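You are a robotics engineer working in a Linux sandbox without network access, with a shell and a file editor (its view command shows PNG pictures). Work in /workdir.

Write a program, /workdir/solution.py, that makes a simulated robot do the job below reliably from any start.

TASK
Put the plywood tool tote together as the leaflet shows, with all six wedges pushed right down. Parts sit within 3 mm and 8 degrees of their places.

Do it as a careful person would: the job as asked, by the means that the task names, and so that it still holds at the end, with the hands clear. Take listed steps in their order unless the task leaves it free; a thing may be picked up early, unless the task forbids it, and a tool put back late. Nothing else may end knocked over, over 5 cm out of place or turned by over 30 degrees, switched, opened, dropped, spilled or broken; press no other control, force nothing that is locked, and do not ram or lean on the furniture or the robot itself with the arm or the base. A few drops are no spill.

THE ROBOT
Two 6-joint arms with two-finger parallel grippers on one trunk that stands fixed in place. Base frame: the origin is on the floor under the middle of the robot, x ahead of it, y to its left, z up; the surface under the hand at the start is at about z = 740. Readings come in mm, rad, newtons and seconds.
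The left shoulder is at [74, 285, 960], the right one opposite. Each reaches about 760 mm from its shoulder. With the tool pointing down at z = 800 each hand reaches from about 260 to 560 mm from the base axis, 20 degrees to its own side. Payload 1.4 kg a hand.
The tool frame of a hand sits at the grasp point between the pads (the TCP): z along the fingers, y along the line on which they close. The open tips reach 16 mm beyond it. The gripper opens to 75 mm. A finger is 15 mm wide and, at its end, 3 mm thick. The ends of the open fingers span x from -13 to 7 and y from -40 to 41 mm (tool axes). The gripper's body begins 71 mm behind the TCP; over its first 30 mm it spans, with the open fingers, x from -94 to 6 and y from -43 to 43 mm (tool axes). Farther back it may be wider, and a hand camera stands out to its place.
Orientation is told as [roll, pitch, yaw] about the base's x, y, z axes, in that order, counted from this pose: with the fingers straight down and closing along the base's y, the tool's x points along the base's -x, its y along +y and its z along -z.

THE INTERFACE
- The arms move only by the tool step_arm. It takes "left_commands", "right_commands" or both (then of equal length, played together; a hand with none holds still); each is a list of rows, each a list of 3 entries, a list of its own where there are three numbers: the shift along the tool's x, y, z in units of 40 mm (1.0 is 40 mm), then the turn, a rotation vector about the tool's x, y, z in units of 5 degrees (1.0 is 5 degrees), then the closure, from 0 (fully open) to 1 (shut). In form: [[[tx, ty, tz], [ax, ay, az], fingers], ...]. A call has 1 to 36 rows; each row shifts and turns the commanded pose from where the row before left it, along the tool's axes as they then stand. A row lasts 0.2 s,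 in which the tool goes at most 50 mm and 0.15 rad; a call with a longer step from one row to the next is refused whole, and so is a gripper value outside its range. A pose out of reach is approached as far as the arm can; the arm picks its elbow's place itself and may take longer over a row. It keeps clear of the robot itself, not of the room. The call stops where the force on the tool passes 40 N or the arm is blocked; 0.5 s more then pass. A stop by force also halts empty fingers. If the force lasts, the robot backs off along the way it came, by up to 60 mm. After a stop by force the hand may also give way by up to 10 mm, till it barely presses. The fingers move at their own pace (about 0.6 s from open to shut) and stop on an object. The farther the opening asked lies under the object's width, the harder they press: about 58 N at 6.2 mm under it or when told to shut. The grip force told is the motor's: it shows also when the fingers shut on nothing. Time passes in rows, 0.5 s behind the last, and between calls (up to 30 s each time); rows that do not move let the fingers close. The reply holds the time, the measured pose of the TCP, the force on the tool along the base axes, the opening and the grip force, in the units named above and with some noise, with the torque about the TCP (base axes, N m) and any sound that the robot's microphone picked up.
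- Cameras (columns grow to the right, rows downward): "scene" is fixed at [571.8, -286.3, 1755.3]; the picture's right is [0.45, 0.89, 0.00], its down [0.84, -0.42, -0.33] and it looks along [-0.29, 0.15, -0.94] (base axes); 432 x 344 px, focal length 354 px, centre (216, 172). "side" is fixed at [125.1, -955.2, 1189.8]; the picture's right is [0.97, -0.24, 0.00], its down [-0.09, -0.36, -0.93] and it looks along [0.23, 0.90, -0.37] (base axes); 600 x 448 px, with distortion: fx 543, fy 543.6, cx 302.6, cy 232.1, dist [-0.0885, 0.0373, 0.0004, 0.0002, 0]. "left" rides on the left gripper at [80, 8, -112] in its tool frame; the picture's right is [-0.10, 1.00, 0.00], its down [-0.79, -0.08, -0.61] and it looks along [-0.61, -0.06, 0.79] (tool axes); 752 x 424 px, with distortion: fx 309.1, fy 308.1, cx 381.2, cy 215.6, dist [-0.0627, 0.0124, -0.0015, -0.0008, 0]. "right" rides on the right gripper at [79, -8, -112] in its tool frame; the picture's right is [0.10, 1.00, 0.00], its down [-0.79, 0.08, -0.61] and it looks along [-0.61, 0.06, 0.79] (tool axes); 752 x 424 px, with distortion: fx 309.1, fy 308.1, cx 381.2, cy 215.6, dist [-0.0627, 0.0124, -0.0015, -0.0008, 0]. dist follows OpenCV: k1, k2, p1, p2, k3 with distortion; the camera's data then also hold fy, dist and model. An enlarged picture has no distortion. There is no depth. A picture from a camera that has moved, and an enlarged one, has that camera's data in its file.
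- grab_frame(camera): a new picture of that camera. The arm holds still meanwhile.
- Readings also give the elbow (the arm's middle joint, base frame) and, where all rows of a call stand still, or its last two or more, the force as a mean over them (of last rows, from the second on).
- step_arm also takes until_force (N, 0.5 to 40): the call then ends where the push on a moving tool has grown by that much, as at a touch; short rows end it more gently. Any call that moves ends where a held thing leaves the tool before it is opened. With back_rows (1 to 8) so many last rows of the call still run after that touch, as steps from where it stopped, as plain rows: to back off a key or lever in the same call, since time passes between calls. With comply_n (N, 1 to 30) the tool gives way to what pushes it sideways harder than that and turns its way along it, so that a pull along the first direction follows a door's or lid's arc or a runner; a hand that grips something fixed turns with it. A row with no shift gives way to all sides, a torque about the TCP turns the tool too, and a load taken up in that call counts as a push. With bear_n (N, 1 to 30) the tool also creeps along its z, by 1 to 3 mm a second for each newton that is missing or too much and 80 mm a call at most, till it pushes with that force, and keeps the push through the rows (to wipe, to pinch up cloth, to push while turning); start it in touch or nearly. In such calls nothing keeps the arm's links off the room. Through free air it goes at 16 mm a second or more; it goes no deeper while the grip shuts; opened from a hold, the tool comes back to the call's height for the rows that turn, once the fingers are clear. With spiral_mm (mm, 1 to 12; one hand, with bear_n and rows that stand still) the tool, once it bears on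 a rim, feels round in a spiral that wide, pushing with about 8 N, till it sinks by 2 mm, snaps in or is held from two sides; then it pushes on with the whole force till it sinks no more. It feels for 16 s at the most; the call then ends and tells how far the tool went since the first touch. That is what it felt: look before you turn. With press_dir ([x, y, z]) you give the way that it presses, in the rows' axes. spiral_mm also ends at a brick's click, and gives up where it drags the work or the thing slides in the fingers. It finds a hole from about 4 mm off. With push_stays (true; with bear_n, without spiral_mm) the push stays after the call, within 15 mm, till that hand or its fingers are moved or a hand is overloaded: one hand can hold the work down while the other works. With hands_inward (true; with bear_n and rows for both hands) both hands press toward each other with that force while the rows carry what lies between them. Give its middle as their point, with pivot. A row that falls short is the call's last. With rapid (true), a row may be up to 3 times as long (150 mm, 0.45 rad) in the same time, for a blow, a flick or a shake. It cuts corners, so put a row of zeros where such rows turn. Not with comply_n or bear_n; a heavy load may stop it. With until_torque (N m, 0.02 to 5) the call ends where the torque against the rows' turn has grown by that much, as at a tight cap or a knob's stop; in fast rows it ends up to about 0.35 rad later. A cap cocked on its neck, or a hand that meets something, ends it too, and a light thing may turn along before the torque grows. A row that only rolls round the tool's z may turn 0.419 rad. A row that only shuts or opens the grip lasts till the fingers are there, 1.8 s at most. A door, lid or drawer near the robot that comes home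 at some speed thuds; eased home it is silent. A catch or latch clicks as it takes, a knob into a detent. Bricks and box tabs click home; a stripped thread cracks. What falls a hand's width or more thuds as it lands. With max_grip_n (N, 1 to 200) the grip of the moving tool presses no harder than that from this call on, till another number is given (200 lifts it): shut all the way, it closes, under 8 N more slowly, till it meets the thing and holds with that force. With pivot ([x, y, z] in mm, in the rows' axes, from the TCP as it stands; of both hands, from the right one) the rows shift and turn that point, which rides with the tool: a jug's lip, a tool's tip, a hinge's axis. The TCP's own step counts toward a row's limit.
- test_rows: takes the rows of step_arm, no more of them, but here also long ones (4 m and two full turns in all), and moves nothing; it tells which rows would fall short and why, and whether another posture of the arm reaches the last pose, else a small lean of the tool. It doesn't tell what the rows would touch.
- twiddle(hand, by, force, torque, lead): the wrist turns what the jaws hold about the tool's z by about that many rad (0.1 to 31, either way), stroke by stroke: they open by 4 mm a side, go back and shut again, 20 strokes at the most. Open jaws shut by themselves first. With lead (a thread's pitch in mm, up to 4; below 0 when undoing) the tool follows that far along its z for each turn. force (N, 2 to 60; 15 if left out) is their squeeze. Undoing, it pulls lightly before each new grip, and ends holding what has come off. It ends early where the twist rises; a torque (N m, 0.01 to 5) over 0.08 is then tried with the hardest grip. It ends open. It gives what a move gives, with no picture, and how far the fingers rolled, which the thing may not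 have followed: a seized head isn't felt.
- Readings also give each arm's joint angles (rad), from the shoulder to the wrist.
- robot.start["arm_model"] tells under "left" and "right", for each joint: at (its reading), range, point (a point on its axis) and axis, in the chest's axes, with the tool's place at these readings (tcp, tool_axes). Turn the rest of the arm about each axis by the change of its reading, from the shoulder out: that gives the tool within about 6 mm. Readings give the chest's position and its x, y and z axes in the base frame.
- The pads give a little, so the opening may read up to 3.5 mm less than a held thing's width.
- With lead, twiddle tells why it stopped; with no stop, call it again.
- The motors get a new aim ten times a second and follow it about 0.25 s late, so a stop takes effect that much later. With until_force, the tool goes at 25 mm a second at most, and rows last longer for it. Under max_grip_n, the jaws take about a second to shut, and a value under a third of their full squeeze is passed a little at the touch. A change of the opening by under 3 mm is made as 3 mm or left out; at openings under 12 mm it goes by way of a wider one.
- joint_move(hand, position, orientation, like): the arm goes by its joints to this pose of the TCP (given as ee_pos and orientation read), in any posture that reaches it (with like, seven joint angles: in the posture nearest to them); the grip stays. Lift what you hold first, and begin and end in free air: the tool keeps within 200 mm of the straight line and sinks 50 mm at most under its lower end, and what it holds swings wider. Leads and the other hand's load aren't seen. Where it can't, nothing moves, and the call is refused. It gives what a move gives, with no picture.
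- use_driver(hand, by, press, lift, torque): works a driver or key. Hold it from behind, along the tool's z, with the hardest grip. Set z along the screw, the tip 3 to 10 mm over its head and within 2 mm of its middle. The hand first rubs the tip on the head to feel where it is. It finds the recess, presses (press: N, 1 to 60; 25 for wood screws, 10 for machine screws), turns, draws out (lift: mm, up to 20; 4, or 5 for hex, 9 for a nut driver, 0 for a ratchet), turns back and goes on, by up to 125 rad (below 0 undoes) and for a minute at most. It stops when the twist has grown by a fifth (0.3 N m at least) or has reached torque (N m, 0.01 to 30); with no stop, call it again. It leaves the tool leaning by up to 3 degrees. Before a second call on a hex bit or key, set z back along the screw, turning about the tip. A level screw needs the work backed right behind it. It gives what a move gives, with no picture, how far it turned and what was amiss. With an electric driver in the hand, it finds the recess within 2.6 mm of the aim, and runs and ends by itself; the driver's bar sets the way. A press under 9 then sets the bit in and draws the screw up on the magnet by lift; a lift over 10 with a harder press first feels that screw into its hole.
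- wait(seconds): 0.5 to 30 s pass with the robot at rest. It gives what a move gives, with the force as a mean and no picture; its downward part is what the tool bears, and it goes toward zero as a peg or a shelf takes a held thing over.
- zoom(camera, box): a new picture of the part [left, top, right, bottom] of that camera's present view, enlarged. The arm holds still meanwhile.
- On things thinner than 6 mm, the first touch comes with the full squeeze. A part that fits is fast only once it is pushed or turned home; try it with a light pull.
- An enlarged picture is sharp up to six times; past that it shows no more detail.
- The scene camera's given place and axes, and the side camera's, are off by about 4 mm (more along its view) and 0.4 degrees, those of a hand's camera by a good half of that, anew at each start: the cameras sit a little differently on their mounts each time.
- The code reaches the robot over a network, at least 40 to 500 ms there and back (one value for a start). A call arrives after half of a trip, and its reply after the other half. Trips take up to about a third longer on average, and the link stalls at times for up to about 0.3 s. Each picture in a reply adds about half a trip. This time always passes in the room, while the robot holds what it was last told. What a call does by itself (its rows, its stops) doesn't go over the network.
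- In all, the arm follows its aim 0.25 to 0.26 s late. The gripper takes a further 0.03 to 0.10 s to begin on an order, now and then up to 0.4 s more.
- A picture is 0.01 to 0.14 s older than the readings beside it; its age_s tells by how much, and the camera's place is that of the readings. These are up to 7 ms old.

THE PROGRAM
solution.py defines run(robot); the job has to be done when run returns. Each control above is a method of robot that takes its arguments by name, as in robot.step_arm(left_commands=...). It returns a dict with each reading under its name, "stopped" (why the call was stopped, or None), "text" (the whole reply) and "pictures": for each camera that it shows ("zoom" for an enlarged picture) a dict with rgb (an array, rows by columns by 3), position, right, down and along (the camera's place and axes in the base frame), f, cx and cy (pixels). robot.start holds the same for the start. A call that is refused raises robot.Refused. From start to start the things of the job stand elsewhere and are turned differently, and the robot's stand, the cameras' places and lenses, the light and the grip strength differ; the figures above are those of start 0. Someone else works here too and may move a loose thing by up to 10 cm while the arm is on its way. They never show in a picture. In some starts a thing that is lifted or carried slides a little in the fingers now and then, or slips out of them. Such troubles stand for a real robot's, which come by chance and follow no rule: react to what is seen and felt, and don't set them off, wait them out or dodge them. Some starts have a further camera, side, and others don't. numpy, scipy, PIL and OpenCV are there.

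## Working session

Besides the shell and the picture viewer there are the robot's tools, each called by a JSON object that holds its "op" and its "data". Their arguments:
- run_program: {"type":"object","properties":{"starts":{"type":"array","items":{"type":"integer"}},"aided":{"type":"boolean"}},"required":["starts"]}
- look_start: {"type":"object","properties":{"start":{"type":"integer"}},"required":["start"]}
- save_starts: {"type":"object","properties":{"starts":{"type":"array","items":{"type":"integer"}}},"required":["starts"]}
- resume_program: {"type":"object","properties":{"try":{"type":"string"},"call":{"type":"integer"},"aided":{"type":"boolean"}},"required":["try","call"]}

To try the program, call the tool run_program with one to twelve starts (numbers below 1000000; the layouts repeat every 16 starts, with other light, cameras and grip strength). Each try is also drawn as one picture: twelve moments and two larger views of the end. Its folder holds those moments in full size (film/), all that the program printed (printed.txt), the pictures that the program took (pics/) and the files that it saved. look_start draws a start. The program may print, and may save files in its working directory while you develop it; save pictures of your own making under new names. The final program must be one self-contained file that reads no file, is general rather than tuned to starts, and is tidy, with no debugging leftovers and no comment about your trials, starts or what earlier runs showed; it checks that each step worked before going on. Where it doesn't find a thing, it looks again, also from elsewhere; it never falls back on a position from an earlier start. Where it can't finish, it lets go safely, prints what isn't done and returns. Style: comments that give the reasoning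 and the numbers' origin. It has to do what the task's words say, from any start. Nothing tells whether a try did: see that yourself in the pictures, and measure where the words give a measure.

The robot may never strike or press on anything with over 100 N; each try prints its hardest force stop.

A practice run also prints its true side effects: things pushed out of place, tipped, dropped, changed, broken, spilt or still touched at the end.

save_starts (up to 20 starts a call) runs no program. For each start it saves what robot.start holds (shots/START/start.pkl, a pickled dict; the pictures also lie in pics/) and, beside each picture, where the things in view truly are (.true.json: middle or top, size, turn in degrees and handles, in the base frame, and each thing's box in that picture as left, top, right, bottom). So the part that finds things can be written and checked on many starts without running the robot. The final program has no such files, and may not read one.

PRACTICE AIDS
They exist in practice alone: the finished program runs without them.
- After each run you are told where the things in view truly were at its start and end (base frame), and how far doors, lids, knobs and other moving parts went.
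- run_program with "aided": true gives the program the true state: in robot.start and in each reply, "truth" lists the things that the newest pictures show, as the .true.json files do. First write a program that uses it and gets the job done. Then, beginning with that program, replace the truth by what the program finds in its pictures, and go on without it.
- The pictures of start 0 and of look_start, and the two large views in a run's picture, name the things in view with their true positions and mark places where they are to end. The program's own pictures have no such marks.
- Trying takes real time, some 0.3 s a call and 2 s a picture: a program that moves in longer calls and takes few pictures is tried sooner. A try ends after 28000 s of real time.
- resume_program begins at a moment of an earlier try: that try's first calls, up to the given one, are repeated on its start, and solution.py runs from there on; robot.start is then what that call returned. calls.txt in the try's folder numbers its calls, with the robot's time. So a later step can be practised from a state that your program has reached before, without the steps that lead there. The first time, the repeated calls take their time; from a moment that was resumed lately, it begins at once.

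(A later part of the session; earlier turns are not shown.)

```bash
cd /workdir; cat src/a_base.py src/b_shapes.py
```

```text
import itertools

import cv2
import numpy as np
from scipy.spatial import ConvexHull
from scipy.spatial.transform import Rotation

# ---------------------------------------------------------------------------
# Poses (4 x 4 matrices; mm and rad unless a name says degrees)
# ---------------------------------------------------------------------------

X, Y, Z = np.eye(3)
DEG = np.pi / 180
TOOL_DOWN = np.diag([-1.0, 1.0, -1.0])      # tool axes at orientation [0, 0, 0]
HALF_TURN = np.diag([-1.0, -1.0, 1.0, 1.0])     # about z; it leaves every part as it is
norm = np.linalg.norm


class Trouble(Exception):
    """A step has not worked."""


def unit(v):
    return np.asarray(v, float) / max(norm(v), 1e-12)


def cross(a, b):
    """np.cross for the last axis, without its overhead."""
    return a[..., [1, 2, 0]] * b[..., [2, 0, 1]] - a[..., [2, 0, 1]] * b[..., [1, 2, 0]]


def rot(vector):
    return cv2.Rodrigues(np.asarray(vector, float))[0]


def rotvec(R):
    return Rotation.from_matrix(R[:3, :3]).as_rotvec()


def pose(p=(0, 0, 0), R=None):
    T = np.eye(4)
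    T[:3, 3] = p
    if R is not None:
        T[:3, :3] = R
    return T


def flat_pose(x, y, z, yaw):
    return pose((x, y, z), rot(Z * yaw))


def inv(T):
    return pose(-T[:3, :3].T @ T[:3, 3], T[:3, :3].T)


def apply(T, points):
    return np.asarray(points, float) @ T[:3, :3].T + T[:3, 3]


def carried(T, points):
    """Points (n, m, 3) or (m, 3), taken along by each of the poses T (n, 4, 4)."""
    return points @ T[:, :3, :3].transpose(0, 2, 1) + T[:, None, :3, 3]


def shifted(T, v):
    return pose(v) @ T


def twisted(T, twist, pivot=None):
    """T shifted by twist[:3] and turned by twist[3:] about pivot (base axes)."""
    pivot = T[:3, 3] if pivot is None else pivot
    R = rot(twist[3:])
    return pose(R @ (T[:3, 3] - pivot) + pivot + twist[:3], R @ T[:3, :3])


def difference(A, B):
    """The twist that takes pose B to pose A."""
    return np.r_[A[:3, 3] - B[:3, 3], rotvec(A[:3, :3] @ B[:3, :3].T)]


def heading(T):
    return np.arctan2(T[1, 0], T[0, 0])


def angle_between(a, b):
    return np.arccos(np.clip(unit(a) @ unit(b), -1, 1))


# ---------------------------------------------------------------------------
# Solid models. Sizes were measured in enlarged pictures of the parts.
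# ---------------------------------------------------------------------------

def box(x0, x1, y0, y1, z0, z1):
    return np.array(list(itertools.product((x0, x1), (y0, y1), (z0, z1))), float)


def slab(outline, thickness=9.0):
    """A convex outline in x and z, cut from the 9 mm ply."""
    return np.array([(x, s * thickness / 2, z) for x, z in outline for s in (-1, 1)], float)


def strip(x0, x1, z0, z1):
    return box(x0, x1, -4.5, 4.5, z0, z1)


def mirrored(solids):
    """The solids and their mirror images across x = 0."""
    return solids + [s * (-1, 1, 1) for s in solids]


class Shape:
    """A union of convex solids, with points spread along its outer edges. The first solid's edges may be rounded."""

    def __init__(self, solids, step=None, rounding=0.0):
        self.solids = solids
        faces = [self._planes(s) for s in solids]
        most = max(len(f) for f in faces)
        self.planes = np.array([np.vstack([f] + [f[:1]] * (most - len(f))) for f in faces])
        self.corners = np.vstack(solids)
        self.low, self.high = self.corners.min(0), self.corners.max(0)
        self.middle = (self.low + self.high) / 2
        self.radius = norm(self.corners - self.middle, axis=1).max()
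        self.edge = np.zeros((0, 14))
        if step:
            self.edge = np.vstack([self._edge_points(s, f, step, rounding * (s is solids[0])) for s, f in zip(solids, faces)])
        self.outline = self.edge[np.unique((self.edge[:, :3] / 9).round(), axis=0, return_index=True)[1], :3]

    @staticmethod
    def _planes(solid):
        planes = ConvexHull(solid).equations
        return planes[np.unique(planes.round(4) + 0.0, axis=0, return_index=True)[1]]

    def _edge_points(self, solid, planes, step, rounding):
        """Rows of point, direction, the two faces' normals, length and rounding. Seams,
        where a face is covered by a neighbouring solid, are left out."""
        on = np.abs(solid @ planes[:, :3].T + planes[:, 3]) < 1e-3
        rows = [np.zeros((0, 14))]
        for i, j in itertools.combinations(range(len(planes)), 2):
            ends = solid[on[:, i] & on[:, j]]
            if len(ends) < 2:
                continue
            n1, n2 = planes[i, :3], planes[j, :3]
            along = unit(cross(n1, n2))
            a, b = ends[(ends @ along).argmin()], ends[(ends @ along).argmax()]
            if norm(b - a) < 3:
                continue
            count = max(1, round(norm(b - a) / step))
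            points = a + np.outer((np.arange(count) + 0.5) / count, b - a)
            bare = np.ones(count, bool)
            for n, other in ((n1, n2), (n2, n1)):
                bare &= self.distance(points + 0.1 * n - 0.3 * unit(other - n * (n @ other))) > 0
            rest = np.r_[along, n1, n2, norm(b - a) / count, rounding]
            rows.append(np.hstack([points[bare], np.tile(rest, (bare.sum(), 1))]))
        return np.vstack(rows)

    def _heights(self, points):
        """Height of each point over each face: faces, solids, points."""
        planes = self.planes.transpose(1, 0, 2)
        return planes[..., :3] @ points.T + planes[..., 3:]

    def distance(self, points):
        """Distance to the shape, negative inside; too small by a little near corners."""
        return self._heights(points).max(0).min(0)

    def hides(self, eye, points, margin):
        """Which points the shape, grown by margin, hides from the eye; a camera's own housing hides none."""
        a = self._heights(eye[None]) - margin
        if a.max(0).min() < 0:
            return np.zeros(len(points), bool)
        b = self._heights(points) - margin
        crossing = a / np.where(np.abs(a - b) < 1e-9, 1e-9, a - b)
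        enter = np.where(a > 0, np.where(b > 0, 2.0, crossing), 0.0).max(0)
        leave = np.where((a <= 0) & (b > 0), crossing, 1.0).min(0)
        return (enter < leave).any(0)


def pierced_tongue(y, half_width, z0, z1):
    """The last 38 mm of a tenon or of the bar: a 12.6 x 9 mm wedge hole and a
    tip with a 2 mm lead."""
    y0, y1 = y - half_width, y + half_width
    tip = np.vstack([box(122.3, 135, y0, y1, z0, z1), box(138, 138, y0 + 2, y1 - 2, z0 + 2, z1 - 2)])
    return [box(100, 109.7, y0, y1, z0, z1), box(109.7, 122.3, y0, y - 4.5, z0, z1),
            box(109.7, 122.3, y + 4.5, y1, z0, z1), tip]


TABLE = 740.0
HOLE_X = 116.0          # wedge holes, from the middle of the floor or the bar
END_X = 104.5           # middle of an end panel when it is home
TENON_Y = 30.0
SIDE_Y = 55.5
DIVIDER_X = 33.3
DECK_Z = 36.0           # top of the floor and its tenons over the table
WINDOW_Z = 126.0        # middle of the ends' windows
SHANK, HEAD = 21.0, 26.0

# The floor's frame lies on the table under its middle, x along it.
FLOOR = Shape([box(-100, 100, -60, 60, 24, 36)] + mirrored(
    [box(62, 82, -57, 57, 0, 24)] + pierced_tongue(TENON_Y, 13, 24, 36) + pierced_tongue(-TENON_Y, 13, 24, 36)), 6, 1.2)
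# A panel's frame lies at the middle of its lower edge, x along that edge.
END = Shape([strip(-80, 80, 0, 23.2), strip(-16.2, 16.2, 23.2, 36.8), strip(-80, 80, 36.8, 63),
             strip(-50.5, 50.5, 63, 90), slab([(-44, 90), (44, 90), (34.3, 117.2), (-34.3, 117.2)]),
             slab([(-28, 134.8), (28, 134.8), (24, 146), (18, 150), (-18, 150), (-24, 146)])] + mirrored(
    [strip(43.8, 80, 23.2, 36.8), strip(60.5, 80, 63, 90),
     slab([(10.8, 117.2), (34.3, 117.2), (28, 134.8), (10.8, 134.8)])]), 6)
SIDE = Shape([strip(-99.5, 99.5, 0, 27), strip(-28.3, 28.3, 27, 54)] + mirrored(
    [strip(109.5, 121, 0, 27), strip(38.3, 121, 27, 54)]), 6)
DIVIDER = Shape([strip(-50.5, 50.5, 0, 27), strip(-72, 72, 27, 54)] + mirrored([strip(60.5, 72, 0, 27)]), 6)
BAR = Shape([box(-100, 100, -10, 10, -8, 8)] + mirrored(pierced_tongue(0, 10, -8, 8)), 6, 1.2)
# A wedge's frame lies under its head, x across the head's 12 mm.
WEDGE = Shape([box(-6, 6, -8, 8, 0, HEAD), box(-6, 6, -4.2, 4.2, -8.5, 0),
               np.vstack([box(-6, 6, -4.2, 4.2, -8.5, -8.5), box(-4, 4, -3, 3, -SHANK, -SHANK)])], 3, 1.1)
BLOCK_HOLES = 46.0 * np.arange(6) - 115
BLOCK = Shape([box(-138, 138, -20, -5, 0, 28), box(-138, 138, 5, 20, 0, 28)] +
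              [box(max(x - 39, -138), x - 7, -5, 5, 0, 28) for x in BLOCK_HOLES] + [box(122, 138, -5, 5, 0, 28)], 7)
# A holder's x runs along its panels, which stand 55 mm apart on its 9 mm base.
HOLDER = Shape([box(-135, 135, -85, 85, 0, 9)] + mirrored(
    [box(24, 36, a, b, 9, 25) for a, b in ((-83, -60), (-50, -5), (5, 50), (60, 83))]), 8)
REST = Shape([box(-90, 90, -20, 20, 0, 9)] + mirrored([box(64, 76, -20, 20, 9, 19)]), 8)
# The leaflet's board leans back toward +x from its lower edge.
LEAFLET = Shape([np.array([(x + back, y, z) for x, z in ((0, 2), (148, 271)) for y in (-210, 210) for back in (0, 3)])], 12)


class Body:
    """A shape at a pose, which may ride on another body."""

    def __init__(self, name, shape=None, T=None, parent=None, margin=-0.3):
        self.name, self.shape, self.parent, self.margin = name, shape, parent, margin
        self.local = np.eye(4) if T is None else T
        self.slack = 1.5        # mm by which its place on the table may be off
        self.home = None        # for a part of the tote, where it belongs on its parent

    @property
    def T(self):
        return self.local if self.parent is None else self.parent.T @ self.local

    @T.setter
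    def T(self, T):
        self.local = T if self.parent is None else inv(self.parent.T) @ T

    def ride_on(self, parent):
        T = self.T
        self.parent = parent
        self.T = T

    def rides_on(self, other):
        return self is other or (self.parent is not None and self.parent.rides_on(other))
```

```bash
cd /workdir; cat src/j_work.py
```

```text
# ---------------------------------------------------------------------------
# Taking a part and setting it in
# ---------------------------------------------------------------------------

IN_PLANE = np.array([1, 0, 1, 0, 1, 0])     # the pads square a part up; only these ways can it lie off between them


def must(stopped):
    if stopped:
        raise Trouble(stopped)


def offsets(part, way, up=0.0):
    """How far the part's key points lie short of their seat, and how they lie beside the way there."""
    gaps = apply(way.at(), way.keys) + up * Z - apply(part.T, way.keys)
    short = gaps @ way.direction()
    return short, gaps - np.outer(short, way.direction())


class Worker(Planner):
    # Seeing the part

    def views(self, arm, part, eyes, points, whole, get):
        """Pictures for placing a part: a wedge needs an enlarged one, the other parts fill the view as it is."""
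        pictures = [get(arm.camera)] if whole or part.shape is not WEDGE else []
        if part.shape is WEDGE:
            pictures.append(get(arm.camera, corners_of([part]), 32))
        return pictures + [get(eye, points, 45) for eye in eyes]

    def place(self, pictures, part, guesses):
        """Fits all that is in view. The part has few edges beside the rest, so it also gets a search of its own
        from each guess (a pose on its parent and its looseness) till one fits well; later ones have to do clearly better."""
        part.local, basis = guesses[0]
        fit = self.fit(pictures, {part: basis}, 3)
        best = joint = (fit.seen(part)[1] + 0.03, part.local)
        for k, (part.local, looseness) in enumerate(guesses):
            count, share = Fit(pictures, [part], self.hiders(), {part: looseness}, 4).seen(part)
            best = max(best, (share * (count > 0.6 * fit.seen(part)[0]) - 0.07 * k, part.local), key=lambda b: b[0])
            if best[0] > 0.8:
                break
        part.local = best[1]
        return fit if best is joint else self.fit(pictures, {part: basis / 3}, 1)

    def check_seen(self, fit, bodies, name):
        count, share = fit.seen(*bodies)
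        if count >= 12 and share < 0.42:
            raise Trouble(f"the {name} is not where it should be")

    def sight(self, arm, part, whole):
        """Places the hand and a part that it is about to take."""
        play = ((0.6, 0.4, 0.3), (1, 1, 2)) if part.shape is WEDGE else ((1, 0.3, 0), (0.1, 0, 0.2))
        pictures = self.views(arm, part, [], None, whole, self.picture)
        fit = self.fit(pictures, {part: loose(*play, part.T)} if part.parent else {}, 3)
        if part.shape is WEDGE and not fit.agrees([part], 12, 0.42):
            self.lose(part)
            raise Trouble("a wedge is not where it was")
        self.check_seen(fit, [part], part.name)

    def in_hand(self, arm, slip):
        """How a held part may lie between the pads: it slides by slip mm and swings about the fingertips.
        The bar, held by two edges, may also roll."""
        part = arm.held
        basis = loose((slip, 0.3, slip), (0.6, 1.5 * slip, 0.7), arm.hand.T, apply(arm.hand.T, FINGERTIP * Z) - part.T[:3, 3])
        return np.hstack([basis, loose(0, (3 * slip, 0, 0), part.T)]) if arm.grasp["width"] > 21 else basis

    def watch(self, arm, eyes=(), points=None, whole=False, slip=0.6):
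        """Places the held part and what is round it, by the hand's own camera and the other eyes."""
        part, meant = arm.held, arm.grasp["T"]
        if not arm.has_hold():
            raise Trouble(f"the {part.name} has slipped out")
        off = difference(inv(part.local @ meant), np.eye(4))
        local = part.local if part.shape is BAR else inv(meant @ twisted(np.eye(4), off * IN_PLANE))
        pictures = self.views(arm, part, eyes, points, whole, self.picture)
        fit = self.place(pictures, part, [(local, self.in_hand(arm, slip)), (local, self.in_hand(arm, 5))])
        say("     in hand", (difference(inv(part.local @ meant), np.eye(4)) / SHIFT_TURN).round(1), fit.seen(part))
        return fit

    def inspect(self, arm, part, seat, eyes=()):
        """Places a part that has been let go, as it was left or in its seat. Returns whether it is right in."""
        way = seat.facing(part)
        gap = min(norm(way.at()[:3, 3] - part.T[:3, 3]), 20)
        basis = loose(1 + np.abs(way.direction()) * gap / 3, 1.5 + gap / 3)
        pictures = self.views(arm, part, eyes, self.focus(way, part, 0), False, self.picture)
        seated = way.local if part.parent else way.at()
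        fit = self.place(pictures, part, [(part.local, basis), (seated, loose(1, 1.5))])
        short, beside = offsets(part, way)
        say("   left at", short.round(1), (beside @ way.on.T[:3, :3]).round(1).tolist(),
            (difference(part.T, way.at())[3:] @ way.on.T[:3, :3] / DEG).round(1), fit.seen(part))
        if not fit.agrees([part], 10, 0.42):
            seat.part = None
            self.lose(part)
            raise Trouble(f"the {part.name} hasn't stayed where it was put")
        # Well within the task's 3 mm and 8 degrees; a wedge has to be down to what a picture can tell.
        return (short.max() < (1.0 if part.shape is WEDGE else 1.8) and short.min() > -3 and
                norm(beside, axis=1).max() < 2.8 and norm(difference(part.T, way.at())[3:]) < 6 * DEG)

    def focus(self, way, part, gate):
        """What an enlarged picture has to show of the part and its seat."""
        keys = np.vstack([apply(way.at(short), way.keys) for short in (gate - 16, gate + 10)])
        return np.vstack([keys - 40 * Z, keys + 25 * Z]) if part.shape is BAR else np.vstack([keys, corners_of([part])])

    # Taking

    def make_room(self, arm, hands):
        """Sends the other arm away if it is near any of these poses."""
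        angles = np.array([arm.angles(T) for T in hands])
        if not arm.other.busy and self.room(arm, angles, arm.other.bodies, table=False).min() < 28:
            self.park(arm.other)

    def withdraw(self, arm):
        """Takes the hand out of a tight place, by the way that was noted on going in."""
        way_out, arm.way_out, arm.busy = arm.way_out, None, False
        if way_out is not None:
            if arm.push.any():
                arm.relax()
            must(arm.line(way_out, 10, 0.5))

    def take(self, arm, part, grasp, lift):
        def hand(back=0.0):
            return backed(part.T @ grasp["T"], back)

        def slip():
            return inv(hand()) @ arm.hand.T

        def miss():
            return np.abs((apply(slip(), FINGERTIP * Z) - FINGERTIP * Z) / (2.0, 1.5, 2.5)).max()

        arm.opening, arm.grasp = grasp["width"] + GAPE, grasp
        self.make_room(arm, [hand(), hand(grasp["depth"])])
        self.travel(arm, arm.angles(hand(grasp["depth"] + HOVER)))
        self.sight(arm, part, True)
        if self.rate_taking(arm, part, np.array([grasp]), 1.0)[0] == np.inf:
            raise Trouble(f"the {part.name} can't be taken as planned")
        arm.way_out = hand(grasp["depth"] + HOVER)
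        must(arm.line(hand(grasp["depth"] + 3), 15, 1.0, 3))
        self.sight(arm, part, False)
        for _ in range(2):
            must(arm.settle(hand(), miss))
            self.sight(arm, part, False)
            say("take miss", round(miss(), 2), difference(slip(), np.eye(4)) / SHIFT_TURN)
            if miss() < 1.2:
                break
        off = difference(slip(), np.eye(4)) * IN_PLANE
        arm.set_opening(0)
        say("gap", arm.gap)
        if not arm.has_hold() or arm.gap > grasp["width"] + 2:
            arm.set_opening(grasp["width"] + GAPE)
            raise Trouble(f"the fingers have missed the {part.name}")
        part.parent, part.local, part.home = arm.hand, inv(grasp["T"] @ twisted(np.eye(4), off)), None
        arm.held, arm.way_out = part, None
        if lift:
            must(arm.line(shifted(arm.hand.T, lift * Z), 6, 0.6))
        self.watch(arm, slip=3.0 if grasp["width"] > 21 else 1.0)

    # Setting in

    def best_way(self, arm, seat):
        """The way into the seat that suits the part as it really lies in the hand, or None."""
        grasp = np.array([arm.grasp])
        grasp["T"] = inv(arm.held.local)
        for allow in (0.0, 1.0):
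            best = (np.inf, None)
            for way in seat.ways():
                if way.cost < best[0]:
                    best = min(best, (self.rate_seating(arm, arm.held, way, grasp, allow)[0], way), key=lambda b: b[0])
            if best[1]:
                return best[1]
        return None

    def bring(self, arm, seat):
        """Carries the held part to just before its seat, with a look from higher up on the way in case
        someone has moved things. Returns the way in, or None if there is none with this grip."""
        def waiting(way, up):
            return shifted(way.at(way.depth + 15), up * Z + (1 + up / 20) * way.aside()) @ inv(arm.held.local)

        way = self.best_way(arm, seat)
        if way is None or seat.part is arm.held:        # the latter is in its seat already, but not right in
            return way
        self.make_room(arm, [waiting(way, 0), way.at(way.left) @ inv(arm.held.local)])
        for up in (60, 85, 40):
            q = arm.reach(waiting(way, up), 2)
            if spare(q) > 0 and self.room(arm, q, self.obstacles(arm, other=False))[0] > 15:
                self.travel(arm, q)
                self.check_seen(self.watch(arm, whole=True), self.group(seat.on), seat.on.name)
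                way = self.best_way(arm, seat)
                break
        if way:
            self.travel(arm, arm.angles(waiting(way, 0)))
            arm.way_out = waiting(way, 0)
        return way

    def footholds(self, arm, margin):
        """Angles that have the shut fingertips 18 mm over the floor, between its feet. Room between
        the ends is scarce, so the poses with the best margin(angles) are varied over a few rounds."""
        low, high = np.array([(-np.pi, 0, -np.pi, -60, -48), (np.pi, 60 * DEG, np.pi, 60, 48)])
        numbers = self.random.uniform(low, high, (1500, 5))
        for _ in range(4):
            azimuth, lean, spin, x, y = numbers.T
            T = np.tile(np.eye(4), (len(x), 1, 1))
            T[:, :3, :3] = Rotation.from_euler("ZYZ", np.c_[azimuth, np.pi - lean, spin]).as_matrix()
            T[:, :3, 3] = apply(self.floor.T, np.c_[x, y, np.full(len(x), DECK_Z + 18)])
            q = arm.reach(backed(T, FINGERTIP))
            able = spare(q) > 10 * DEG
            if not able.any():
                return q[able]
            q, margins = q[able], margin(q[able])
            best = numbers[able][np.argsort(-np.minimum(margins, 4))[:40]]
            numbers = np.clip(np.repeat(best, 8, 0) + self.random.normal(0, 0.04 * (high - low), (8 * len(best), 5)), low - (9, 0, 9, 0, 0), high + (9, 0, 9, 0, 0))
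        return q

    def helper_for(self, arm, way, gate):
        """Brings the other hand to where its camera best shows how the held part meets the gate. For an end
        it also holds the floor down, which is too light to stay put. Returns the further cameras to use."""
        part, other, holds = arm.held, arm.other, way.kind == "end"
        across = np.eye(3) - 0.7 * np.outer(way.direction(), way.direction())

        def doubt():
            pictures = self.views(arm, part, [other.camera], self.focus(way, part, gate), True, self.imagined)
            shown = self.in_view(pictures)
            fit = Fit(pictures, shown, self.hiders(), self.freedoms(pictures, shown, {part: self.in_hand(arm, 2)}), 0)
            spreads = fit.doubt_between(part, way.on, apply(part.T, way.keys), fit.foreseen())
            return np.sqrt(np.linalg.eigvalsh(across @ spreads @ across).max())

        def margin(qs):
            centres, radii = other.balls(qs, other.opening)
            apart = clearance(centres, radii, ghosts, 50, table=False).min(1)
            return np.minimum(clearance(centres, radii, bodies).min(1) - (11 if holds else 25), (apart - 30) / 2)

        if way.kind not in ("end", "side", "divider", "bar"):
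            return []
        ghosts = []     # the working arm all along its way
        for short in np.linspace(way.left, gate + 15, 2 + int(gate / 80)):
            arm.show(arm.angles(way.at(short) @ inv(part.local)))
            ghosts += [Body("", body.shape, body.T) for body in arm.bodies + [part]]
        arm.show(arm.q, arm.aim - arm.q)
        bodies, other.opening = self.obstacles(other), 0 if holds else 75
        middle = self.focus(way, part, gate).mean(0)
        options = self.footholds(other, margin) if holds else self.viewpoints(other, middle, 200, 460, 15)
        q = self.best_of(other, options, lambda qs: margin(qs) > 0, lambda: 8 * doubt(), 20)
        if q is None:
            say("no helper")
            self.park(other)
            return [self.scene]
        self.travel(other, q)
        self.fit([self.picture(other.camera)], tries=3)
        say("doubt with other", doubt())
        if holds:
            height = apply(inv(self.floor.T), apply(other.hand.T, FINGERTIP * Z))[2] - DECK_Z
            other.busy, other.way_out = True, shifted(other.hand.T, 8 * Z)
            down = shifted(other.hand.T, -height * Z)
            must(other.line(down, 6))
            must(other.line(down, force=-14 * Z, shake=0.5, calm=3))
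        return [other.camera]

    def feed(self, arm, way):
        """Lines the held part up before each gate, eases it through, and pushes it home. Returns the further cameras used."""
        part = arm.held
        up = 4.0 * (way.kind == "end")      # an end is lined up clear of the table, where nothing drags it

        def hand(short, aside=0.0 * Z):
            return shifted(way.at(short), aside) @ inv(part.local)

        def miss():
            beside = offsets(part, way, up)[1] * (1, 1, 0.3 if up else 1) + aside
            return norm(beside, axis=1).max() / (1.6 if part.shape in (BAR, END) else 1.1)

        def look(gate, whole=False):
            fit = self.watch(arm, eyes, self.focus(way, part, gate), whole)
            self.check_seen(fit, self.group(way.on), way.on.name)
            short, beside = offsets(part, way)
            say("   at", short.round(1), (beside @ way.on.T[:3, :3]).round(1).tolist(),
                (difference(part.T, way.at())[3:] @ way.on.T[:3, :3] / DEG).round(1), "bias", (arm.bias / DEG).round(1))
            return short.max()

        def push(short, newtons):
            point = apply(way.at(short), way.keys).mean(0)
            must(arm.line(hand(short, aside), 4, 0.8, 3, newtons * way.direction() - 3 * Z * bool(up), point))

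        arm.busy, aside = True, np.zeros(3)
        short = offsets(part, way)[0].max()
        gates = [gate for gate in way.gates if way.left + 3 < gate < short + 6]
        eyes = self.helper_for(arm, way, (gates + [0])[0])
        look((gates + [0])[0], True)
        for gate in gates:
            lined_up = gate != gates[0]
            if lined_up and way.kind == "bar":
                must(arm.line(hand(gate + 20), 10, 0.8))
                eyes, lined_up = self.helper_for(arm, way, gate), False
                look(gate)
            # If it is blocked though it looks right, it is tried 1.5 mm off to each side.
            axes = np.linalg.svd(way.direction()[None] @ way.on.T[:3, :3])[2][1:] @ way.on.T[:3, :3].T
            for aside in 1.5 * np.array([(0, 0), (0, 0), (1, 0), (-1, 0), (0, 1), (0, -1)]) @ axes * (1, 1, not up):
                for _ in range(0 if lined_up else 3):
                    must(arm.settle(hand(gate + 6, aside + up * Z), miss))
                    look(gate)
                    if miss() < 1:
                        break
                if up:
                    must(arm.line(hand(gate + 7, aside - 1.5 * Z), 3, 0.8, 2))
                    push(gate + 7, 0)
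                push(max(gate - 16, way.left), 4 if up else 1.5)
                lined_up = False
                if look(gate) < max(gate - 7, way.left + 2.5):
                    break
            else:
                raise Trouble(f"the {part.name} doesn't go in")
        aside = np.zeros(3)
        for newtons in [] if way.left else way.pushes:
            push(0, newtons)
            if (-1.0 if part.shape is BAR else -np.inf) < look(0) < 1.0:
                break
        arm.relax()
        return eyes

    def let_go(self, arm, way):
        part = arm.held
        part.ride_on(None if way.kind == "table" else way.on)
        arm.held, arm.way_out = None, backed(arm.hand.T, arm.grasp["depth"] + 15)
        arm.set_opening(arm.grasp["width"] + GAPE)
        self.withdraw(arm)

    def press(self, part, seat, newtons):
        """Presses the middle of the part's top down with shut fingertips. Returns the arm that did."""
        way, top = seat.facing(part), np.array([0, 0, part.shape.high[2]])
        turns = Rotation.from_euler("ZYZ", self.random.uniform((-np.pi, 130 * DEG, -np.pi), (np.pi, np.pi, np.pi), (900, 3))).as_matrix()
        # Leaning fingertips touch with the lowest side of their 12 x 6 mm end.
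        touch = np.c_[np.tanh(-4 * turns[:, 2, :2]) * (5, 2.5) - (0.7, 0), np.full(len(turns), FINGERTIP)]

        def hands(T, up):
            poses = np.tile(np.eye(4), (len(turns), 1, 1))
            poses[:, :3, :3], poses[:, :3, 3] = turns, apply(T, top) + up * Z - (turns @ touch[..., None])[..., 0]
            return poses

        costs = []
        for arm in self.arms:
            stages = [(hands(way.at(), 3), 0.0), (hands(part.T, 25), 0.0)]
            costs.append(self.rate(arm, stages, self.obstacles(arm, [part], other=False), 0.3) + 3 * (1 + turns[:, 2, 2]) +
                         0.1 * np.nan_to_num(travel_time(arm.reach(stages[1][0]), arm.q)))
        which, k = np.unravel_index(np.argmin(costs), (2, len(turns)))
        if costs[which][k] == np.inf:
            raise Trouble(f"no hand can press on the {part.name}")
        arm = self.arms[which]
        say("PRESS", arm.side, newtons, "lean", round(angle_between(turns[k, :, 2], -Z) / DEG), round(costs[which][k], 1))
        arm.opening = 0
        self.make_room(arm, [hands(part.T, 0)[k]])
        self.travel(arm, arm.angles(hands(part.T, 25)[k]))
        self.inspect(arm, part, seat)
        arm.way_out, over = hands(part.T, 30)[k], hands(part.T, 5)[k]
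        must(arm.settle(over, lambda: norm((arm.hand.T @ (*touch[k], 1) - over @ (*touch[k], 1))[:2]) / 1.5))
        must(arm.line(hands(part.T, 0)[k], 3, 0.8))
        for force in (2, newtons):
            must(arm.line(hands(way.at(), 0)[k], 4, 0.8, 3, -force * Z, apply(way.at(), top)))
        self.withdraw(arm)
        return arm
```

```bash
cd /workdir; cat src/k_job.py; cat dev/h.py; cat lg
```

```text
# ---------------------------------------------------------------------------
# The whole job
# ---------------------------------------------------------------------------

class Job(Worker):
    def places_to_put_back(self, part):
        if part.shape is WEDGE:
            return self.hole_seats() + self.table_seats(WEDGE_LIES)
        if part.shape is BAR:
            return self.rest_seats()
        slots = [Seat("holder", part.shape, holder, pose((0, HOLDER_SLOTS[part.shape], 9))) for holder in self.of(HOLDER)]
        return [slot for slot in slots if not any(other.parent is slot.on for other in self.of(part.shape))]

    def take_next(self):
        part, seat, cost, arm, grasp, way = self.next_move()
        say("=====", seat.kind, seat.local[:3, 3].round(), "part", part.T[:3, 3].round(), arm.side, round(cost, 1), "left", way.left, "ask", way.cost,
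            "lean", round(angle_between((way.at() @ grasp["T"])[:3, 2], -Z) / DEG), "w", grasp["width"])
        arm.goal, arm.tries = seat, 0
        self.take(arm, part, grasp, 66 if part.parent is self.floor and part.shape is not WEDGE else 32)

    def set_down(self, arm):
        """Puts what the arm holds into the seat that it is meant for or, failing that, back where it can be taken anew."""
        part, arm.tries = arm.held, arm.tries + 1
        for seat in [arm.goal] * (arm.tries <= 2) + self.places_to_put_back(part):
            way = self.bring(arm, seat)
            if way:
                break
        else:
            raise Trouble(f"the {part.name} can't be put anywhere")
        say("  way", way.kind, "left", way.left, "ask", way.cost)
        eyes = self.feed(arm, way)
        self.let_go(arm, way)
        builds = any(seat in step for step in self.steps)
        seat.part, seat.tries = part if builds else None, seat.tries * (seat.part is part)
        right_in = self.inspect(arm, part, seat, eyes)
        self.withdraw(arm.other)
        if builds and right_in and not (way.left and part.shape is WEDGE):      # that one hasn't been pushed yet
            part.home = seat.facing(part).local
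        if seat.kind == "block" and not right_in and offsets(part, seat.facing(part))[0].max() > 4:
            self.inspect(self.press(part, seat, 4), part, seat)

    def drive_home(self, seat):
        """Works on a part that is in its seat but not right in. If that is of no use, it is taken out again."""
        part, seat.tries = seat.part, seat.tries + 1
        if seat.kind in ("end", "bar"):
            plan = self.plan([part], [seat], 0.6).get((part, seat))
            if plan is None or seat.tries > 3:
                raise Trouble(f"the {part.name} can't be pushed right in")
            _, arm, grasp, _ = plan
            arm.goal, arm.tries = seat, 0
            self.take(arm, part, grasp, 0)
        elif seat.tries > len(seat.pushes):
            seat.part = None
        elif self.inspect(self.press(part, seat, seat.pushes[seat.tries - 1]), part, seat):
            part.home = seat.facing(part).local

    def step(self):
        holding = [arm for arm in self.arms if arm.held]
        unfinished = [seat for seat in self.open_seats() if seat.part]
        if holding:
            self.set_down(holding[0])
        elif unfinished:
            self.drive_home(unfinished[0])
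        else:
            self.take_next()

    def recover(self):
        """Gets the hands out of the work and looks at the whole bench again."""
        for arm in self.arms:
            if arm.held and not arm.has_hold():
                part, arm.held = arm.held, None
                self.lose(part)
        for arm in sorted(self.arms, key=lambda a: a.held is None):
            self.withdraw(arm)
        self.take_stock()
"""dev harness: records calls, saves overlays of fits, checkpoints"""
import lib,copyreg,traceback,io
from lib import *
_names={id(v):k for k,v in vars(lib).items() if isinstance(v,Shape)}
for i,s in enumerate(FINGERS): _names[id(s)]=f'FINGERS[{i}]'
for i,s in enumerate(LINKS): _names[id(s)]=f'LINKS[{i}]'
def _shape(n): return eval(n,vars(lib))
copyreg.pickle(Shape,lambda s:(_shape,(_names[id(s)],)))
def _shape_name(s): return _names.get(id(s))
def _none(): return None
class Spy:
    def __init__(s,robot):
        s.robot=robot;s.start=robot.start;s.Refused=robot.Refused;s.n=0;s.time=robot.start['time'];s.last=robot.start;s.truth=robot.start.get('truth');s.log=[];s.worst=0
    def __reduce__(s): return (_none,())
    def __getattr__(s,name):
        f=getattr(s.robot,name)
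        def call(**k):
            s.n+=1
            r=f(**k);s.time=r.get('time',s.time)
            if 'left_ee_pos' in r: s.last=r
            if r.get('truth') is not None and r.get('pictures'): s.truth=r['truth']
            if r.get('stopped'): say('  !! stopped:',r['stopped'])
            t=r.get('text','')
            for line in t.splitlines():
                if 'sound' in line.lower() or 'hear' in line.lower(): say('  !! ',line[:150])
            s.log.append((s.n,name,k,{a:b for a,b in r.items() if a not in('pictures','truth')}))
            return r
        return call
spy=None;LOG=None;OV=True;count=[0]
def say(*a):
    LOG.write(f'[{spy.n:4d} {spy.time:6.1f}] '+' '.join(str(x) for x in a)+'\n');LOG.flush()
lib.say=say
_fit=Bench.fit
def fit(self,pictures,free=None,tries=2,**k):
    before={t:t.T for t in self.things+[a.hand for a in self.arms]};t0=time.process_time()
    pre=dumps((self,pictures,free,tries,k)) if OV=='keep' else None
    f=_fit(self,pictures,free,tries,**k)
    count[0]+=1;tag=f'{spy.n:04d}_{count[0]%10}'
    txt=[]
    for b in f.free:
        if b in before:
            d=difference(b.T,before[b])
            if norm(d[:3])>1 or norm(d[3:])>DEG: txt.append(f'{b.name[:5]}:{d[:3].round(1).tolist()}{(d[3:]/DEG).round(1).tolist()}'.replace(' ',''))
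    sup=' '.join(f'{b.name[:3]}{f.seen(b)[0]}/{f.seen(b)[1]*100:.0f}' for b in f.shown if f.seen(b)[0]>8 and (f.seen(b)[1]<.6 or (free and b in free) or b.name=='floor'))
    say(f'  fit {tag} {"".join(p.camera.name[0] for p in pictures)} {time.process_time()-t0:.1f}s',' '.join(txt),'|',sup)
    if OV:
        ims=[overlay(f,i) for i in range(len(pictures))]
        h=max(i.shape[0] for i in ims)
        cv2.imwrite(f'o{tag}.jpg',np.hstack([np.pad(i,((0,h-i.shape[0]),(0,0),(0,0))) for i in ims])[...,::-1],[1,88])
        if pre: open(f'f{tag}.pkl','wb').write(pre)
    return f
Bench.fit=fit
def _pic(camera,rgb,f,centre,dist,size):
    d={'f':f[0],'fy':f[1],'cx':centre[0]+.5,'cy':centre[1]+.5,'dist':dist,'size':size}
    if rgb is not None: d['rgb']=cv2.imdecode(rgb,1)
    return Picture(d,camera)
copyreg.pickle(Picture,lambda p:(_pic,(p.camera,None if p.rgb is None else cv2.imencode('.png',p.rgb)[1],p.f,p.centre,p.dist,p.size)))
def dumps(x): return pickle.dumps(x)
def keep(name,x): open(name+'.pkl','wb').write(dumps(x))
def load(path): return pickle.load(open(path,'rb'))
def attach(job,robot):
    job.robot=robot
    for a in job.arms: a.robot=robot
def begin(robot):
    global spy,LOG
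    spy=Spy(robot);LOG=open('log.txt','w');return spy
def offline():
    global spy,LOG,OV
    class S: n=0;time=0
    spy=S();LOG=sys.stdout;OV=False
_picture=Bench.picture
PICS=[]
def picture(self,*a,**k):
    p=_picture(self,*a,**k)
    if OV=='keep': keep(f'p{spy.n:04d}',(self,p,a,k))
    return p
Bench.picture=picture
def guarded(f):
    try: f()
    except Exception:
        say(traceback.format_exc());print(traceback.format_exc().strip().splitlines()[-1][:200])
    keep('calls',spy.log)

_run=Arm.run
def run_(self,path):
    r=_run(self,path)
    if VERBOSE: say('      ran',len(path),'lag',((self.aim-self.q)/DEG).round(2),'F',spy.last[self.side+'_wrist_force'])
    return r
VERBOSE=False
Arm.run=run_

def patch(job):
    for a in job.arms:
        for k,v in dict(push=np.zeros(6),grasp=None,goal=None,tries=0,way_out=None).items(): a.__dict__.setdefault(k,v)
    job.__dict__.setdefault('missing',[])
    if hasattr(job,'steps') and not hasattr(job.steps[0][0],'kind'): job.steps=job.seats()
def surveyed(s):
    b=load(sorted(glob.glob(f'/workdir/runs/02[01]_start{s}/ck_*.pkl'))[0]);patch(b);return b
#!/bin/bash
# lg run [from-call] : short log
f=$(ls -d /workdir/runs/$1* | head -1)/log.txt
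grep -v " fit " $f | grep -v " ran " | awk -v a=${2:-0} -F'[][ ]+' '($2+0>=a || $0 !~ /^\[/)' | cut -c1-${W:-150} | sed 's/  */ /g'
```

```bash
cd /workdir; cat src/c_fit.py src/d_kin.py
```

```text
# ---------------------------------------------------------------------------
# Fitting the models' edges to pictures
# ---------------------------------------------------------------------------

class Picture:
    """A picture and the body of the camera that took it; without rgb, one that is only thought of."""

    def __init__(self, data, camera):
        self.camera, self.rgb = camera, data.get("rgb")
        self.f = np.array([data["f"], data.get("fy") or data["f"]], float)
        # The given centre counts from the picture's corner, arrays from the first pixel's middle.
        self.centre = np.array([data["cx"], data["cy"]], float) - 0.5
        self.dist = np.array(data["dist"], float) if data.get("dist") is not None else np.zeros(5)
        self.size = np.array(data["size"] if self.rgb is None else self.rgb.shape[1::-1])
        if self.rgb is not None:
            # Logarithms make an edge in shadow as strong as one in the light. Shadows
            # hardly change the two colour ratios, so these count for more.
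            r, g, b = cv2.split(np.log(cv2.GaussianBlur(self.rgb.astype(np.float32), (0, 0), 0.7) + 25))
            self.tones = cv2.merge([(r + g + b) / 3, 1.2 * (r - b), 1.2 * (r - g)])

    def project(self, points):
        """Pixels and depths of points of the base frame."""
        local = apply(inv(self.camera.T), points)
        depth = local[..., 2]
        xy = np.clip(local[..., :2] / np.maximum(depth, 1.0)[..., None], -2, 2)
        x, y = xy[..., 0], xy[..., 1]
        k1, k2, p1, p2, k3 = self.dist
        r2 = x * x + y * y
        radial = 1 + r2 * (k1 + r2 * (k2 + r2 * k3))
        bent = np.stack([x * radial + 2 * p1 * x * y + p2 * (r2 + 2 * x * x),
                         y * radial + p1 * (r2 + 2 * y * y) + 2 * p2 * x * y], -1)
        return bent * self.f + self.centre, depth

    def within(self, pixels, depth, border=2):
        return (depth > 25) & (pixels > border).all(-1) & (pixels < self.size - 1 - border).all(-1)

    def rays(self, pixels):
        """Directions, in the base frame, of pixels (n, 2)."""
        K = np.array([[self.f[0], 0, self.centre[0]], [0, self.f[1], self.centre[1]], [0, 0, 1]])
        xy = cv2.undistortPoints(np.asarray(pixels, float).reshape(-1, 1, 2), K, self.dist)[:, 0]
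        return np.c_[xy, np.ones(len(xy))] @ self.camera.T[:3, :3].T

    def sample(self, image, pixels):
        pixels = pixels.astype(np.float32)
        return cv2.remap(image, pixels[..., 0], pixels[..., 1], cv2.INTER_LINEAR, borderMode=cv2.BORDER_REPLICATE)


def lens_of(data):
    return {**{key: data.get(key) for key in ("f", "fy", "cx", "cy", "dist")}, "size": data["rgb"].shape[1::-1]}


def unhidden(eye, points, bodies):
    """Which points none of the bodies hides from the eye."""
    seen = np.ones(len(points), bool)
    rays = points - eye
    lengths = norm(rays, axis=1)
    for body in bodies:
        T = body.T
        middle = apply(T, body.shape.middle) - eye
        nearest = rays * (np.clip(rays @ middle / lengths ** 2, 0, 1))[:, None]
        near = seen & (norm(nearest - middle, axis=1) < body.shape.radius + body.margin + 1)
        if near.any():
            back = inv(T)
            seen[near] = ~body.shape.hides(apply(back, eye), apply(back, points[near]), body.margin)
    return seen


def loose(shift, degrees, axes=None, pivot=(0, 0, 0)):
    """How far a pose may be off (one sigma), as columns of twists. The numbers
    hold along and about the given axes; the turns go round pivot, which is
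    told from the body's origin in base axes."""
    axes = np.eye(3) if axes is None else axes[:3, :3]
    shift, turn = np.broadcast_to(shift, 3), np.broadcast_to(degrees, 3) * DEG
    columns = [np.r_[axes[:, i] * shift[i], 0, 0, 0] for i in range(3) if shift[i]]
    columns += [turn[i] * np.r_[cross(np.asarray(pivot, float), axes[:, i]), axes[:, i]] for i in range(3) if turn[i]]
    return np.array(columns).T


def on_table(shift, degrees):
    return loose((shift, shift, 0), (0, 0, degrees))


class Fit:
    """Moves the free bodies (a dict of body: twists from loose()) till the edges
    of the shown bodies lie on edges in the pictures. Ply layers and shadows give
    false edges, so each model point keeps several candidates, and many poses
    are tried before the best few are polished."""

    PEAKS = 6           # candidate edges kept for a model point
    CLUTTER = 0.25      # strength that explains a point no better than chance
    WEIGHT = 0.25       # neighbouring points share their errors, so each counts a quarter

    def __init__(self, pictures, shown, hiding, free, tries=3):
        self.pictures, self.shown, self.hiding = pictures, shown, hiding
        self.free = sorted(free, key=lambda b: sum(b.rides_on(other) for other in free))
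        self.basis = [free[b] for b in self.free]
        self.before = [(b.local, b.T[:3, :3]) for b in self.free]
        ends = np.cumsum([0] + [b.shape[1] for b in self.basis])
        self.spans = [slice(a, b) for a, b in zip(ends, ends[1:])]
        self.size = ends[-1]
        self.random = np.random.default_rng(0)
        if tries:
            self._solve(tries)

    def undo(self):
        for body, (local, _) in zip(self.free, self.before):
            body.local = local

    def _place(self, z):
        self.undo()
        for body, basis, span in zip(self.free, self.basis, self.spans):
            body.T = twisted(body.T, basis @ z[span])

    def _points(self, picture):
        """Visible edge points: pixels, normals, lengths, px per mm, derivatives, owners, places."""
        camera = picture.camera.T
        eye = camera[:3, 3]
        rows, owners = [], []
        for k, body in enumerate(self.shown):
            T, e = body.T, body.shape.edge
            to_eye = apply(inv(T), eye) - e[:, :3]
            n1, n2 = e[:, 6:9], e[:, 9:12]
            f1, f2 = (to_eye * n1).sum(1, keepdims=True), (to_eye * n2).sum(1, keepdims=True)
            # A rounded edge shows where the line of sight grazes it.
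            grazing = np.abs(f2) * n1 + np.abs(f1) * n2
            inset = e[:, 13:] * (grazing / norm(grazing, axis=1, keepdims=True) - n1 - n2)
            facing = np.maximum(f1, f2)[:, 0] > 0.03 * norm(to_eye, axis=1)
            row = [apply(T, e[:, :3] + inset), e[:, 3:6] @ T[:3, :3].T * e[:, 12:13], apply(T, e[:, :3])]
            rows.append(np.hstack(row)[facing])
            owners.append(np.full(facing.sum(), k))
        rows, owners = np.vstack(rows), np.concatenate(owners)
        pixels, depth = picture.project(rows[:, :3])
        span = picture.project(rows[:, :3] + rows[:, 3:6] / 2)[0] - picture.project(rows[:, :3] - rows[:, 3:6] / 2)[0]
        keep = picture.within(pixels, depth) & (norm(span, axis=1) > 1.0)
        keep[keep] = unhidden(eye, rows[keep, 6:], self.hiding)
        points, owners, pixels, depth, span = rows[keep, :3], owners[keep], pixels[keep], depth[keep], span[keep]
        normal = span[:, ::-1] * (-1, 1) / norm(span, axis=1)[:, None]
        slope = np.stack([((picture.project(points + 0.1 * a)[0] - pixels) * normal).sum(1) * 10 for a in (X, Y, Z)], 1)
        J = np.zeros((len(points), self.size))
        for body, basis, columns in zip(self.free, self.basis, self.spans):
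            sign = np.array([b.rides_on(body) for b in self.shown], float)[owners] - picture.camera.rides_on(body)
            J[:, columns] = sign[:, None] * np.hstack([slope, cross(points - body.T[:3, 3], slope)]) @ basis
        return pixels, normal, span, picture.f[0] / depth, J, owners, points

    def _peaks(self, picture, pixels, normal, span, reach):
        """The strongest edges across each model point: offsets in pixels and strengths from 0 to 1."""
        most = int(min(max(reach.max(), self.PEAKS), 120)) + 2
        offsets = np.arange(-most - 1, most + 2)
        line = pixels[:, None] + offsets[None, :, None] * normal[:, None]
        profile = sum(picture.sample(picture.tones, line + t * span[:, None]) for t in (-0.32, -0.16, 0, 0.16, 0.32)) / 5
        step = norm(profile[:, 2:] - profile[:, :-2], axis=2)
        left, here, right = step[:, :-2], step[:, 1:-1], step[:, 2:]
        offsets = offsets[2:-2]
        peak = (here > left) & (here >= right) & (np.abs(offsets) <= reach[:, None])
        strength = np.where(peak, here ** 2 / (here ** 2 + 0.07 ** 2), 0)
        best = np.argsort(-strength * (1 - 0.3 * np.abs(offsets) / reach[:, None]), axis=1)[:, :self.PEAKS]
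        place = offsets + 0.5 * (right - left) / np.maximum(2 * here - left - right, 1e-6)
        return np.take_along_axis(place, best, 1), np.take_along_axis(strength, best, 1)

    def _measure(self, z, spread):
        """Looks for edges round the pose z, as far as a covariance of z says they may be."""
        self._place(z)
        found = []
        for picture in self.pictures:
            pixels, normal, span, scale, J, owners, points = self._points(picture)
            if len(pixels):
                # Half a pixel of noise, and 0.2 mm of rounding on the real edges.
                fine = np.hypot(0.5, 0.2 * scale)
                doubt = np.sqrt(((J @ spread) * J).sum(1))
                place, strength = self._peaks(picture, pixels, normal, span, 3 * doubt + 4 * fine + 1)
                found.append((place + (J @ z)[:, None], strength, J, fine, doubt, owners, points))
        if not found:
            return False
        self.place, self.strength, self.J, self.fine, self.doubt, self.owners, self.points = map(np.concatenate, zip(*found))
        return True

    def _match(self, zs, width, rows=slice(None)):
        miss = (self.place[rows][None] - (zs @ self.J[rows].T)[..., None]).astype(np.float32)
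        like = self.strength[rows].astype(np.float32) * np.exp(-0.5 * (miss / width[rows, None].astype(np.float32)) ** 2)
        return miss, like

    def _score(self, zs, width, rows=slice(None), stride=1):
        like = self._match(zs, width, rows)[1].max(2)
        return self.WEIGHT * stride * np.log1p(like / self.CLUTTER).sum(1) - 0.5 * (zs ** 2).sum(1)

    def _descend(self, zs, width, steps):
        for _ in range(steps):
            miss, like = self._match(zs, width)
            total = like.sum(2) + self.CLUTTER
            weight = self.WEIGHT * (1 - self.CLUTTER / total) / width ** 2
            pull = self.WEIGHT * (like * miss).sum(2) / total / width ** 2
            H = (self.J.T * weight[:, None]) @ self.J + np.eye(self.size)
            zs = zs + np.linalg.solve(H, (pull @ self.J - zs)[..., None])[..., 0]
        return zs, H

    def _search(self, z, spread, count, keep):
        """The best distinct poses near z, from count random ones."""
        zs = z + self.random.standard_normal((count, self.size)) @ np.linalg.cholesky(spread).T * 1.2
        zs[0] = z
        stride = max(1, len(self.J) // 250)
        scores = self._score(zs, np.hypot(self.fine, 0.35 * self.doubt), slice(None, None, stride), stride)
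        scores[0] = np.inf
        zs = zs[np.argsort(-scores)]
        for share, survivors in ((0.35, 24), (0.17, 16), (0.08, 10), (0.03, 8)):
            width = np.hypot(self.fine, share * self.doubt)
            zs = self._descend(zs[:survivors], width, 3)[0]
            zs = zs[np.argsort(-self._score(zs, width))]
            moved = zs @ self.J.T / width
            zs = zs[[k for k in range(len(zs)) if all(np.abs(moved[k] - m).mean() > 0.3 for m in moved[:k])]]
        return zs[:keep]

    def _solve(self, tries):
        self.z, self.spread = np.zeros(self.size), np.eye(self.size)
        self.score, self.support, self.hits = 0.0, np.zeros(0), np.zeros(0, int)
        if not self._measure(self.z, self.spread):
            return
        first = np.linalg.inv((self.J.T / np.hypot(2 * self.fine, 0.2 * self.doubt) ** 2) @ self.J * 8 / len(self.J)
                              + np.eye(self.size))
        results = []
        for z in self._search(self.z, self.spread, 400, tries):
            if self._measure(z, first):
                z = self._search(z, first, 60, 1)[0]
                if self._measure(z, 1e-6 * first):
                    zs, H = self._descend(z[None], self.fine, 4)
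                    like = self._match(zs, 1.5 * self.fine)[1][0].max(1)
                    results.append((self._score(zs, self.fine)[0], zs[0], np.linalg.inv(H[0]), like, self.owners))
        if results:
            self.score, self.z, self.spread, self.support, self.hits = max(results, key=lambda r: r[0])
        self._place(self.z)

    def foreseen(self):
        """The covariance that the pictures would give if half of the edges in view were found."""
        H = np.eye(self.size)
        for picture in self.pictures:
            scale, J = self._points(picture)[3:5]
            H += 0.5 * self.WEIGHT * (J.T / np.hypot(0.5, 0.2 * scale) ** 2) @ J
        return np.linalg.inv(H)

    def doubt_between(self, body, other, points, spread):
        """Covariances (n, 3, 3) of the body's place against the other's, at each of the points."""
        J = np.zeros((len(points), self.size, 3))
        for free, basis, columns in zip(self.free, self.basis, self.spans):
            moves = basis[:3].T + cross(basis[3:].T[None], (points - free.T[:3, 3])[:, None])
            J[:, columns] = (body.rides_on(free) - other.rides_on(free)) * moves
        return J.transpose(0, 2, 1) @ spread @ J

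    def seen(self, *bodies):
        """How many of the bodies' edge points are in view, and the share of them that lie on an edge."""
        theirs = self.support[np.isin(self.hits, [k for k, body in enumerate(self.shown) if body in bodies])]
        return len(theirs), float((theirs > 0.25).mean()) if len(theirs) else 0.0

    def agrees(self, bodies, least, share):
        count, found = self.seen(*bodies)
        return count >= least and found >= share


# ---------------------------------------------------------------------------
# Kinematics. Lengths and ranges are those of robot.start["arm_model"]. The six
# angles are: swing about the upright, shoulder, elbow and wrist pitch, wrist
# yaw, and roll; with the last two the same way round for both arms.
# ---------------------------------------------------------------------------

SHOULDER_OUT, UPPER_ARM, WRIST_LINK = 20.0, 264.0, 74.0
FOREARM, FOREARM_BEND = np.hypot(245, 60), np.arctan2(60, 245)
WRIST_TO_TCP = np.array([44.0, 0.0, 166.3])     # tool axes
LOWEST = np.array([-148, -88, 2, -88, -88, -118]) * DEG
HIGHEST = np.array([148, 118, 175, 88, 88, 118]) * DEG


def forward(q, foot):
    """Tool poses, joint points and joint axes for angles q (..., 6); foot lies on the first axis."""
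    swing, shoulder, elbow, pitch, yaw, roll = np.moveaxis(np.asarray(q, float), -1, 0)[..., None]
    out = np.cos(swing) * X + np.sin(swing) * Y
    side = np.cos(swing) * Y - np.sin(swing) * X
    forearm = shoulder + elbow - FOREARM_BEND
    tilt = shoulder + elbow + pitch - np.pi / 2
    link, under = np.cos(tilt) * out - np.sin(tilt) * Z, -np.sin(tilt) * out - np.cos(tilt) * Z
    z, across = np.cos(yaw) * link + np.sin(yaw) * side, np.cos(yaw) * side - np.sin(yaw) * link
    x, y = np.cos(roll) * under + np.sin(roll) * across, np.cos(roll) * across - np.sin(roll) * under
    p1 = foot + SHOULDER_OUT * out
    p2 = p1 + UPPER_ARM * (np.sin(shoulder) * out + np.cos(shoulder) * Z)
    p3 = p2 + FOREARM * (np.sin(forearm) * out + np.cos(forearm) * Z)
    wrist = p3 + WRIST_LINK * link
    T = np.zeros(x.shape[:-1] + (4, 4))
    T[..., :3, :3] = np.stack([x, y, z], -1)
    T[..., :3, 3] = wrist + T[..., :3, :3] @ WRIST_TO_TCP
    T[..., 3, 3] = 1
    points = np.stack([foot + 0 * out, p1, p2, p3, wrist, wrist], -2)
    return T, points, np.stack([Z + 0 * out, side, side, side, -under, z], -2)


def inverse(T, foot):
    """The angles, elbow up, for tool poses (..., 4, 4); NaN where the arm is too short."""
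    x, y, z = (T[..., :3, i] for i in range(3))
    wrist = T[..., :3, 3] - T[..., :3, :3] @ WRIST_TO_TCP - foot
    swing = np.arctan2(wrist[..., 1], wrist[..., 0])
    out = np.cos(swing)[..., None] * X + np.sin(swing)[..., None] * Y
    side = cross(Z, out)
    yaw = np.arcsin(np.clip((z * side).sum(-1), -1, 1))
    roll = np.arctan2((x * side).sum(-1), (y * side).sum(-1))
    tilt = np.pi / 2 - np.arctan2((z * out).sum(-1), -z[..., 2])
    a = (wrist * out).sum(-1) - SHOULDER_OUT - WRIST_LINK * np.cos(tilt)
    b = wrist[..., 2] + WRIST_LINK * np.sin(tilt)
    fold = (a * a + b * b - UPPER_ARM ** 2 - FOREARM ** 2) / (2 * UPPER_ARM * FOREARM)
    fold = np.arccos(np.where(np.abs(fold) < 1, fold, np.nan))
    shoulder = np.arctan2(a, b) - np.arctan2(FOREARM * np.sin(fold), UPPER_ARM + FOREARM * np.cos(fold))
    elbow = fold + FOREARM_BEND
    return np.stack([swing, shoulder, elbow, tilt - shoulder - elbow + np.pi / 2, yaw, roll], -1)


def jacobian(q, foot):
    T, points, axes = forward(q, foot)
    return np.hstack([cross(axes, T[:3, 3] - points), axes]).T


def spare(q):
    """The least angle left to any joint's stop, or to a stretched elbow."""
    left = np.minimum(q - LOWEST, HIGHEST - q).min(-1)
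    return np.nan_to_num(np.minimum(left, (q[..., 2] - FOREARM_BEND) / 2 - 5 * DEG), nan=-1.0)
```

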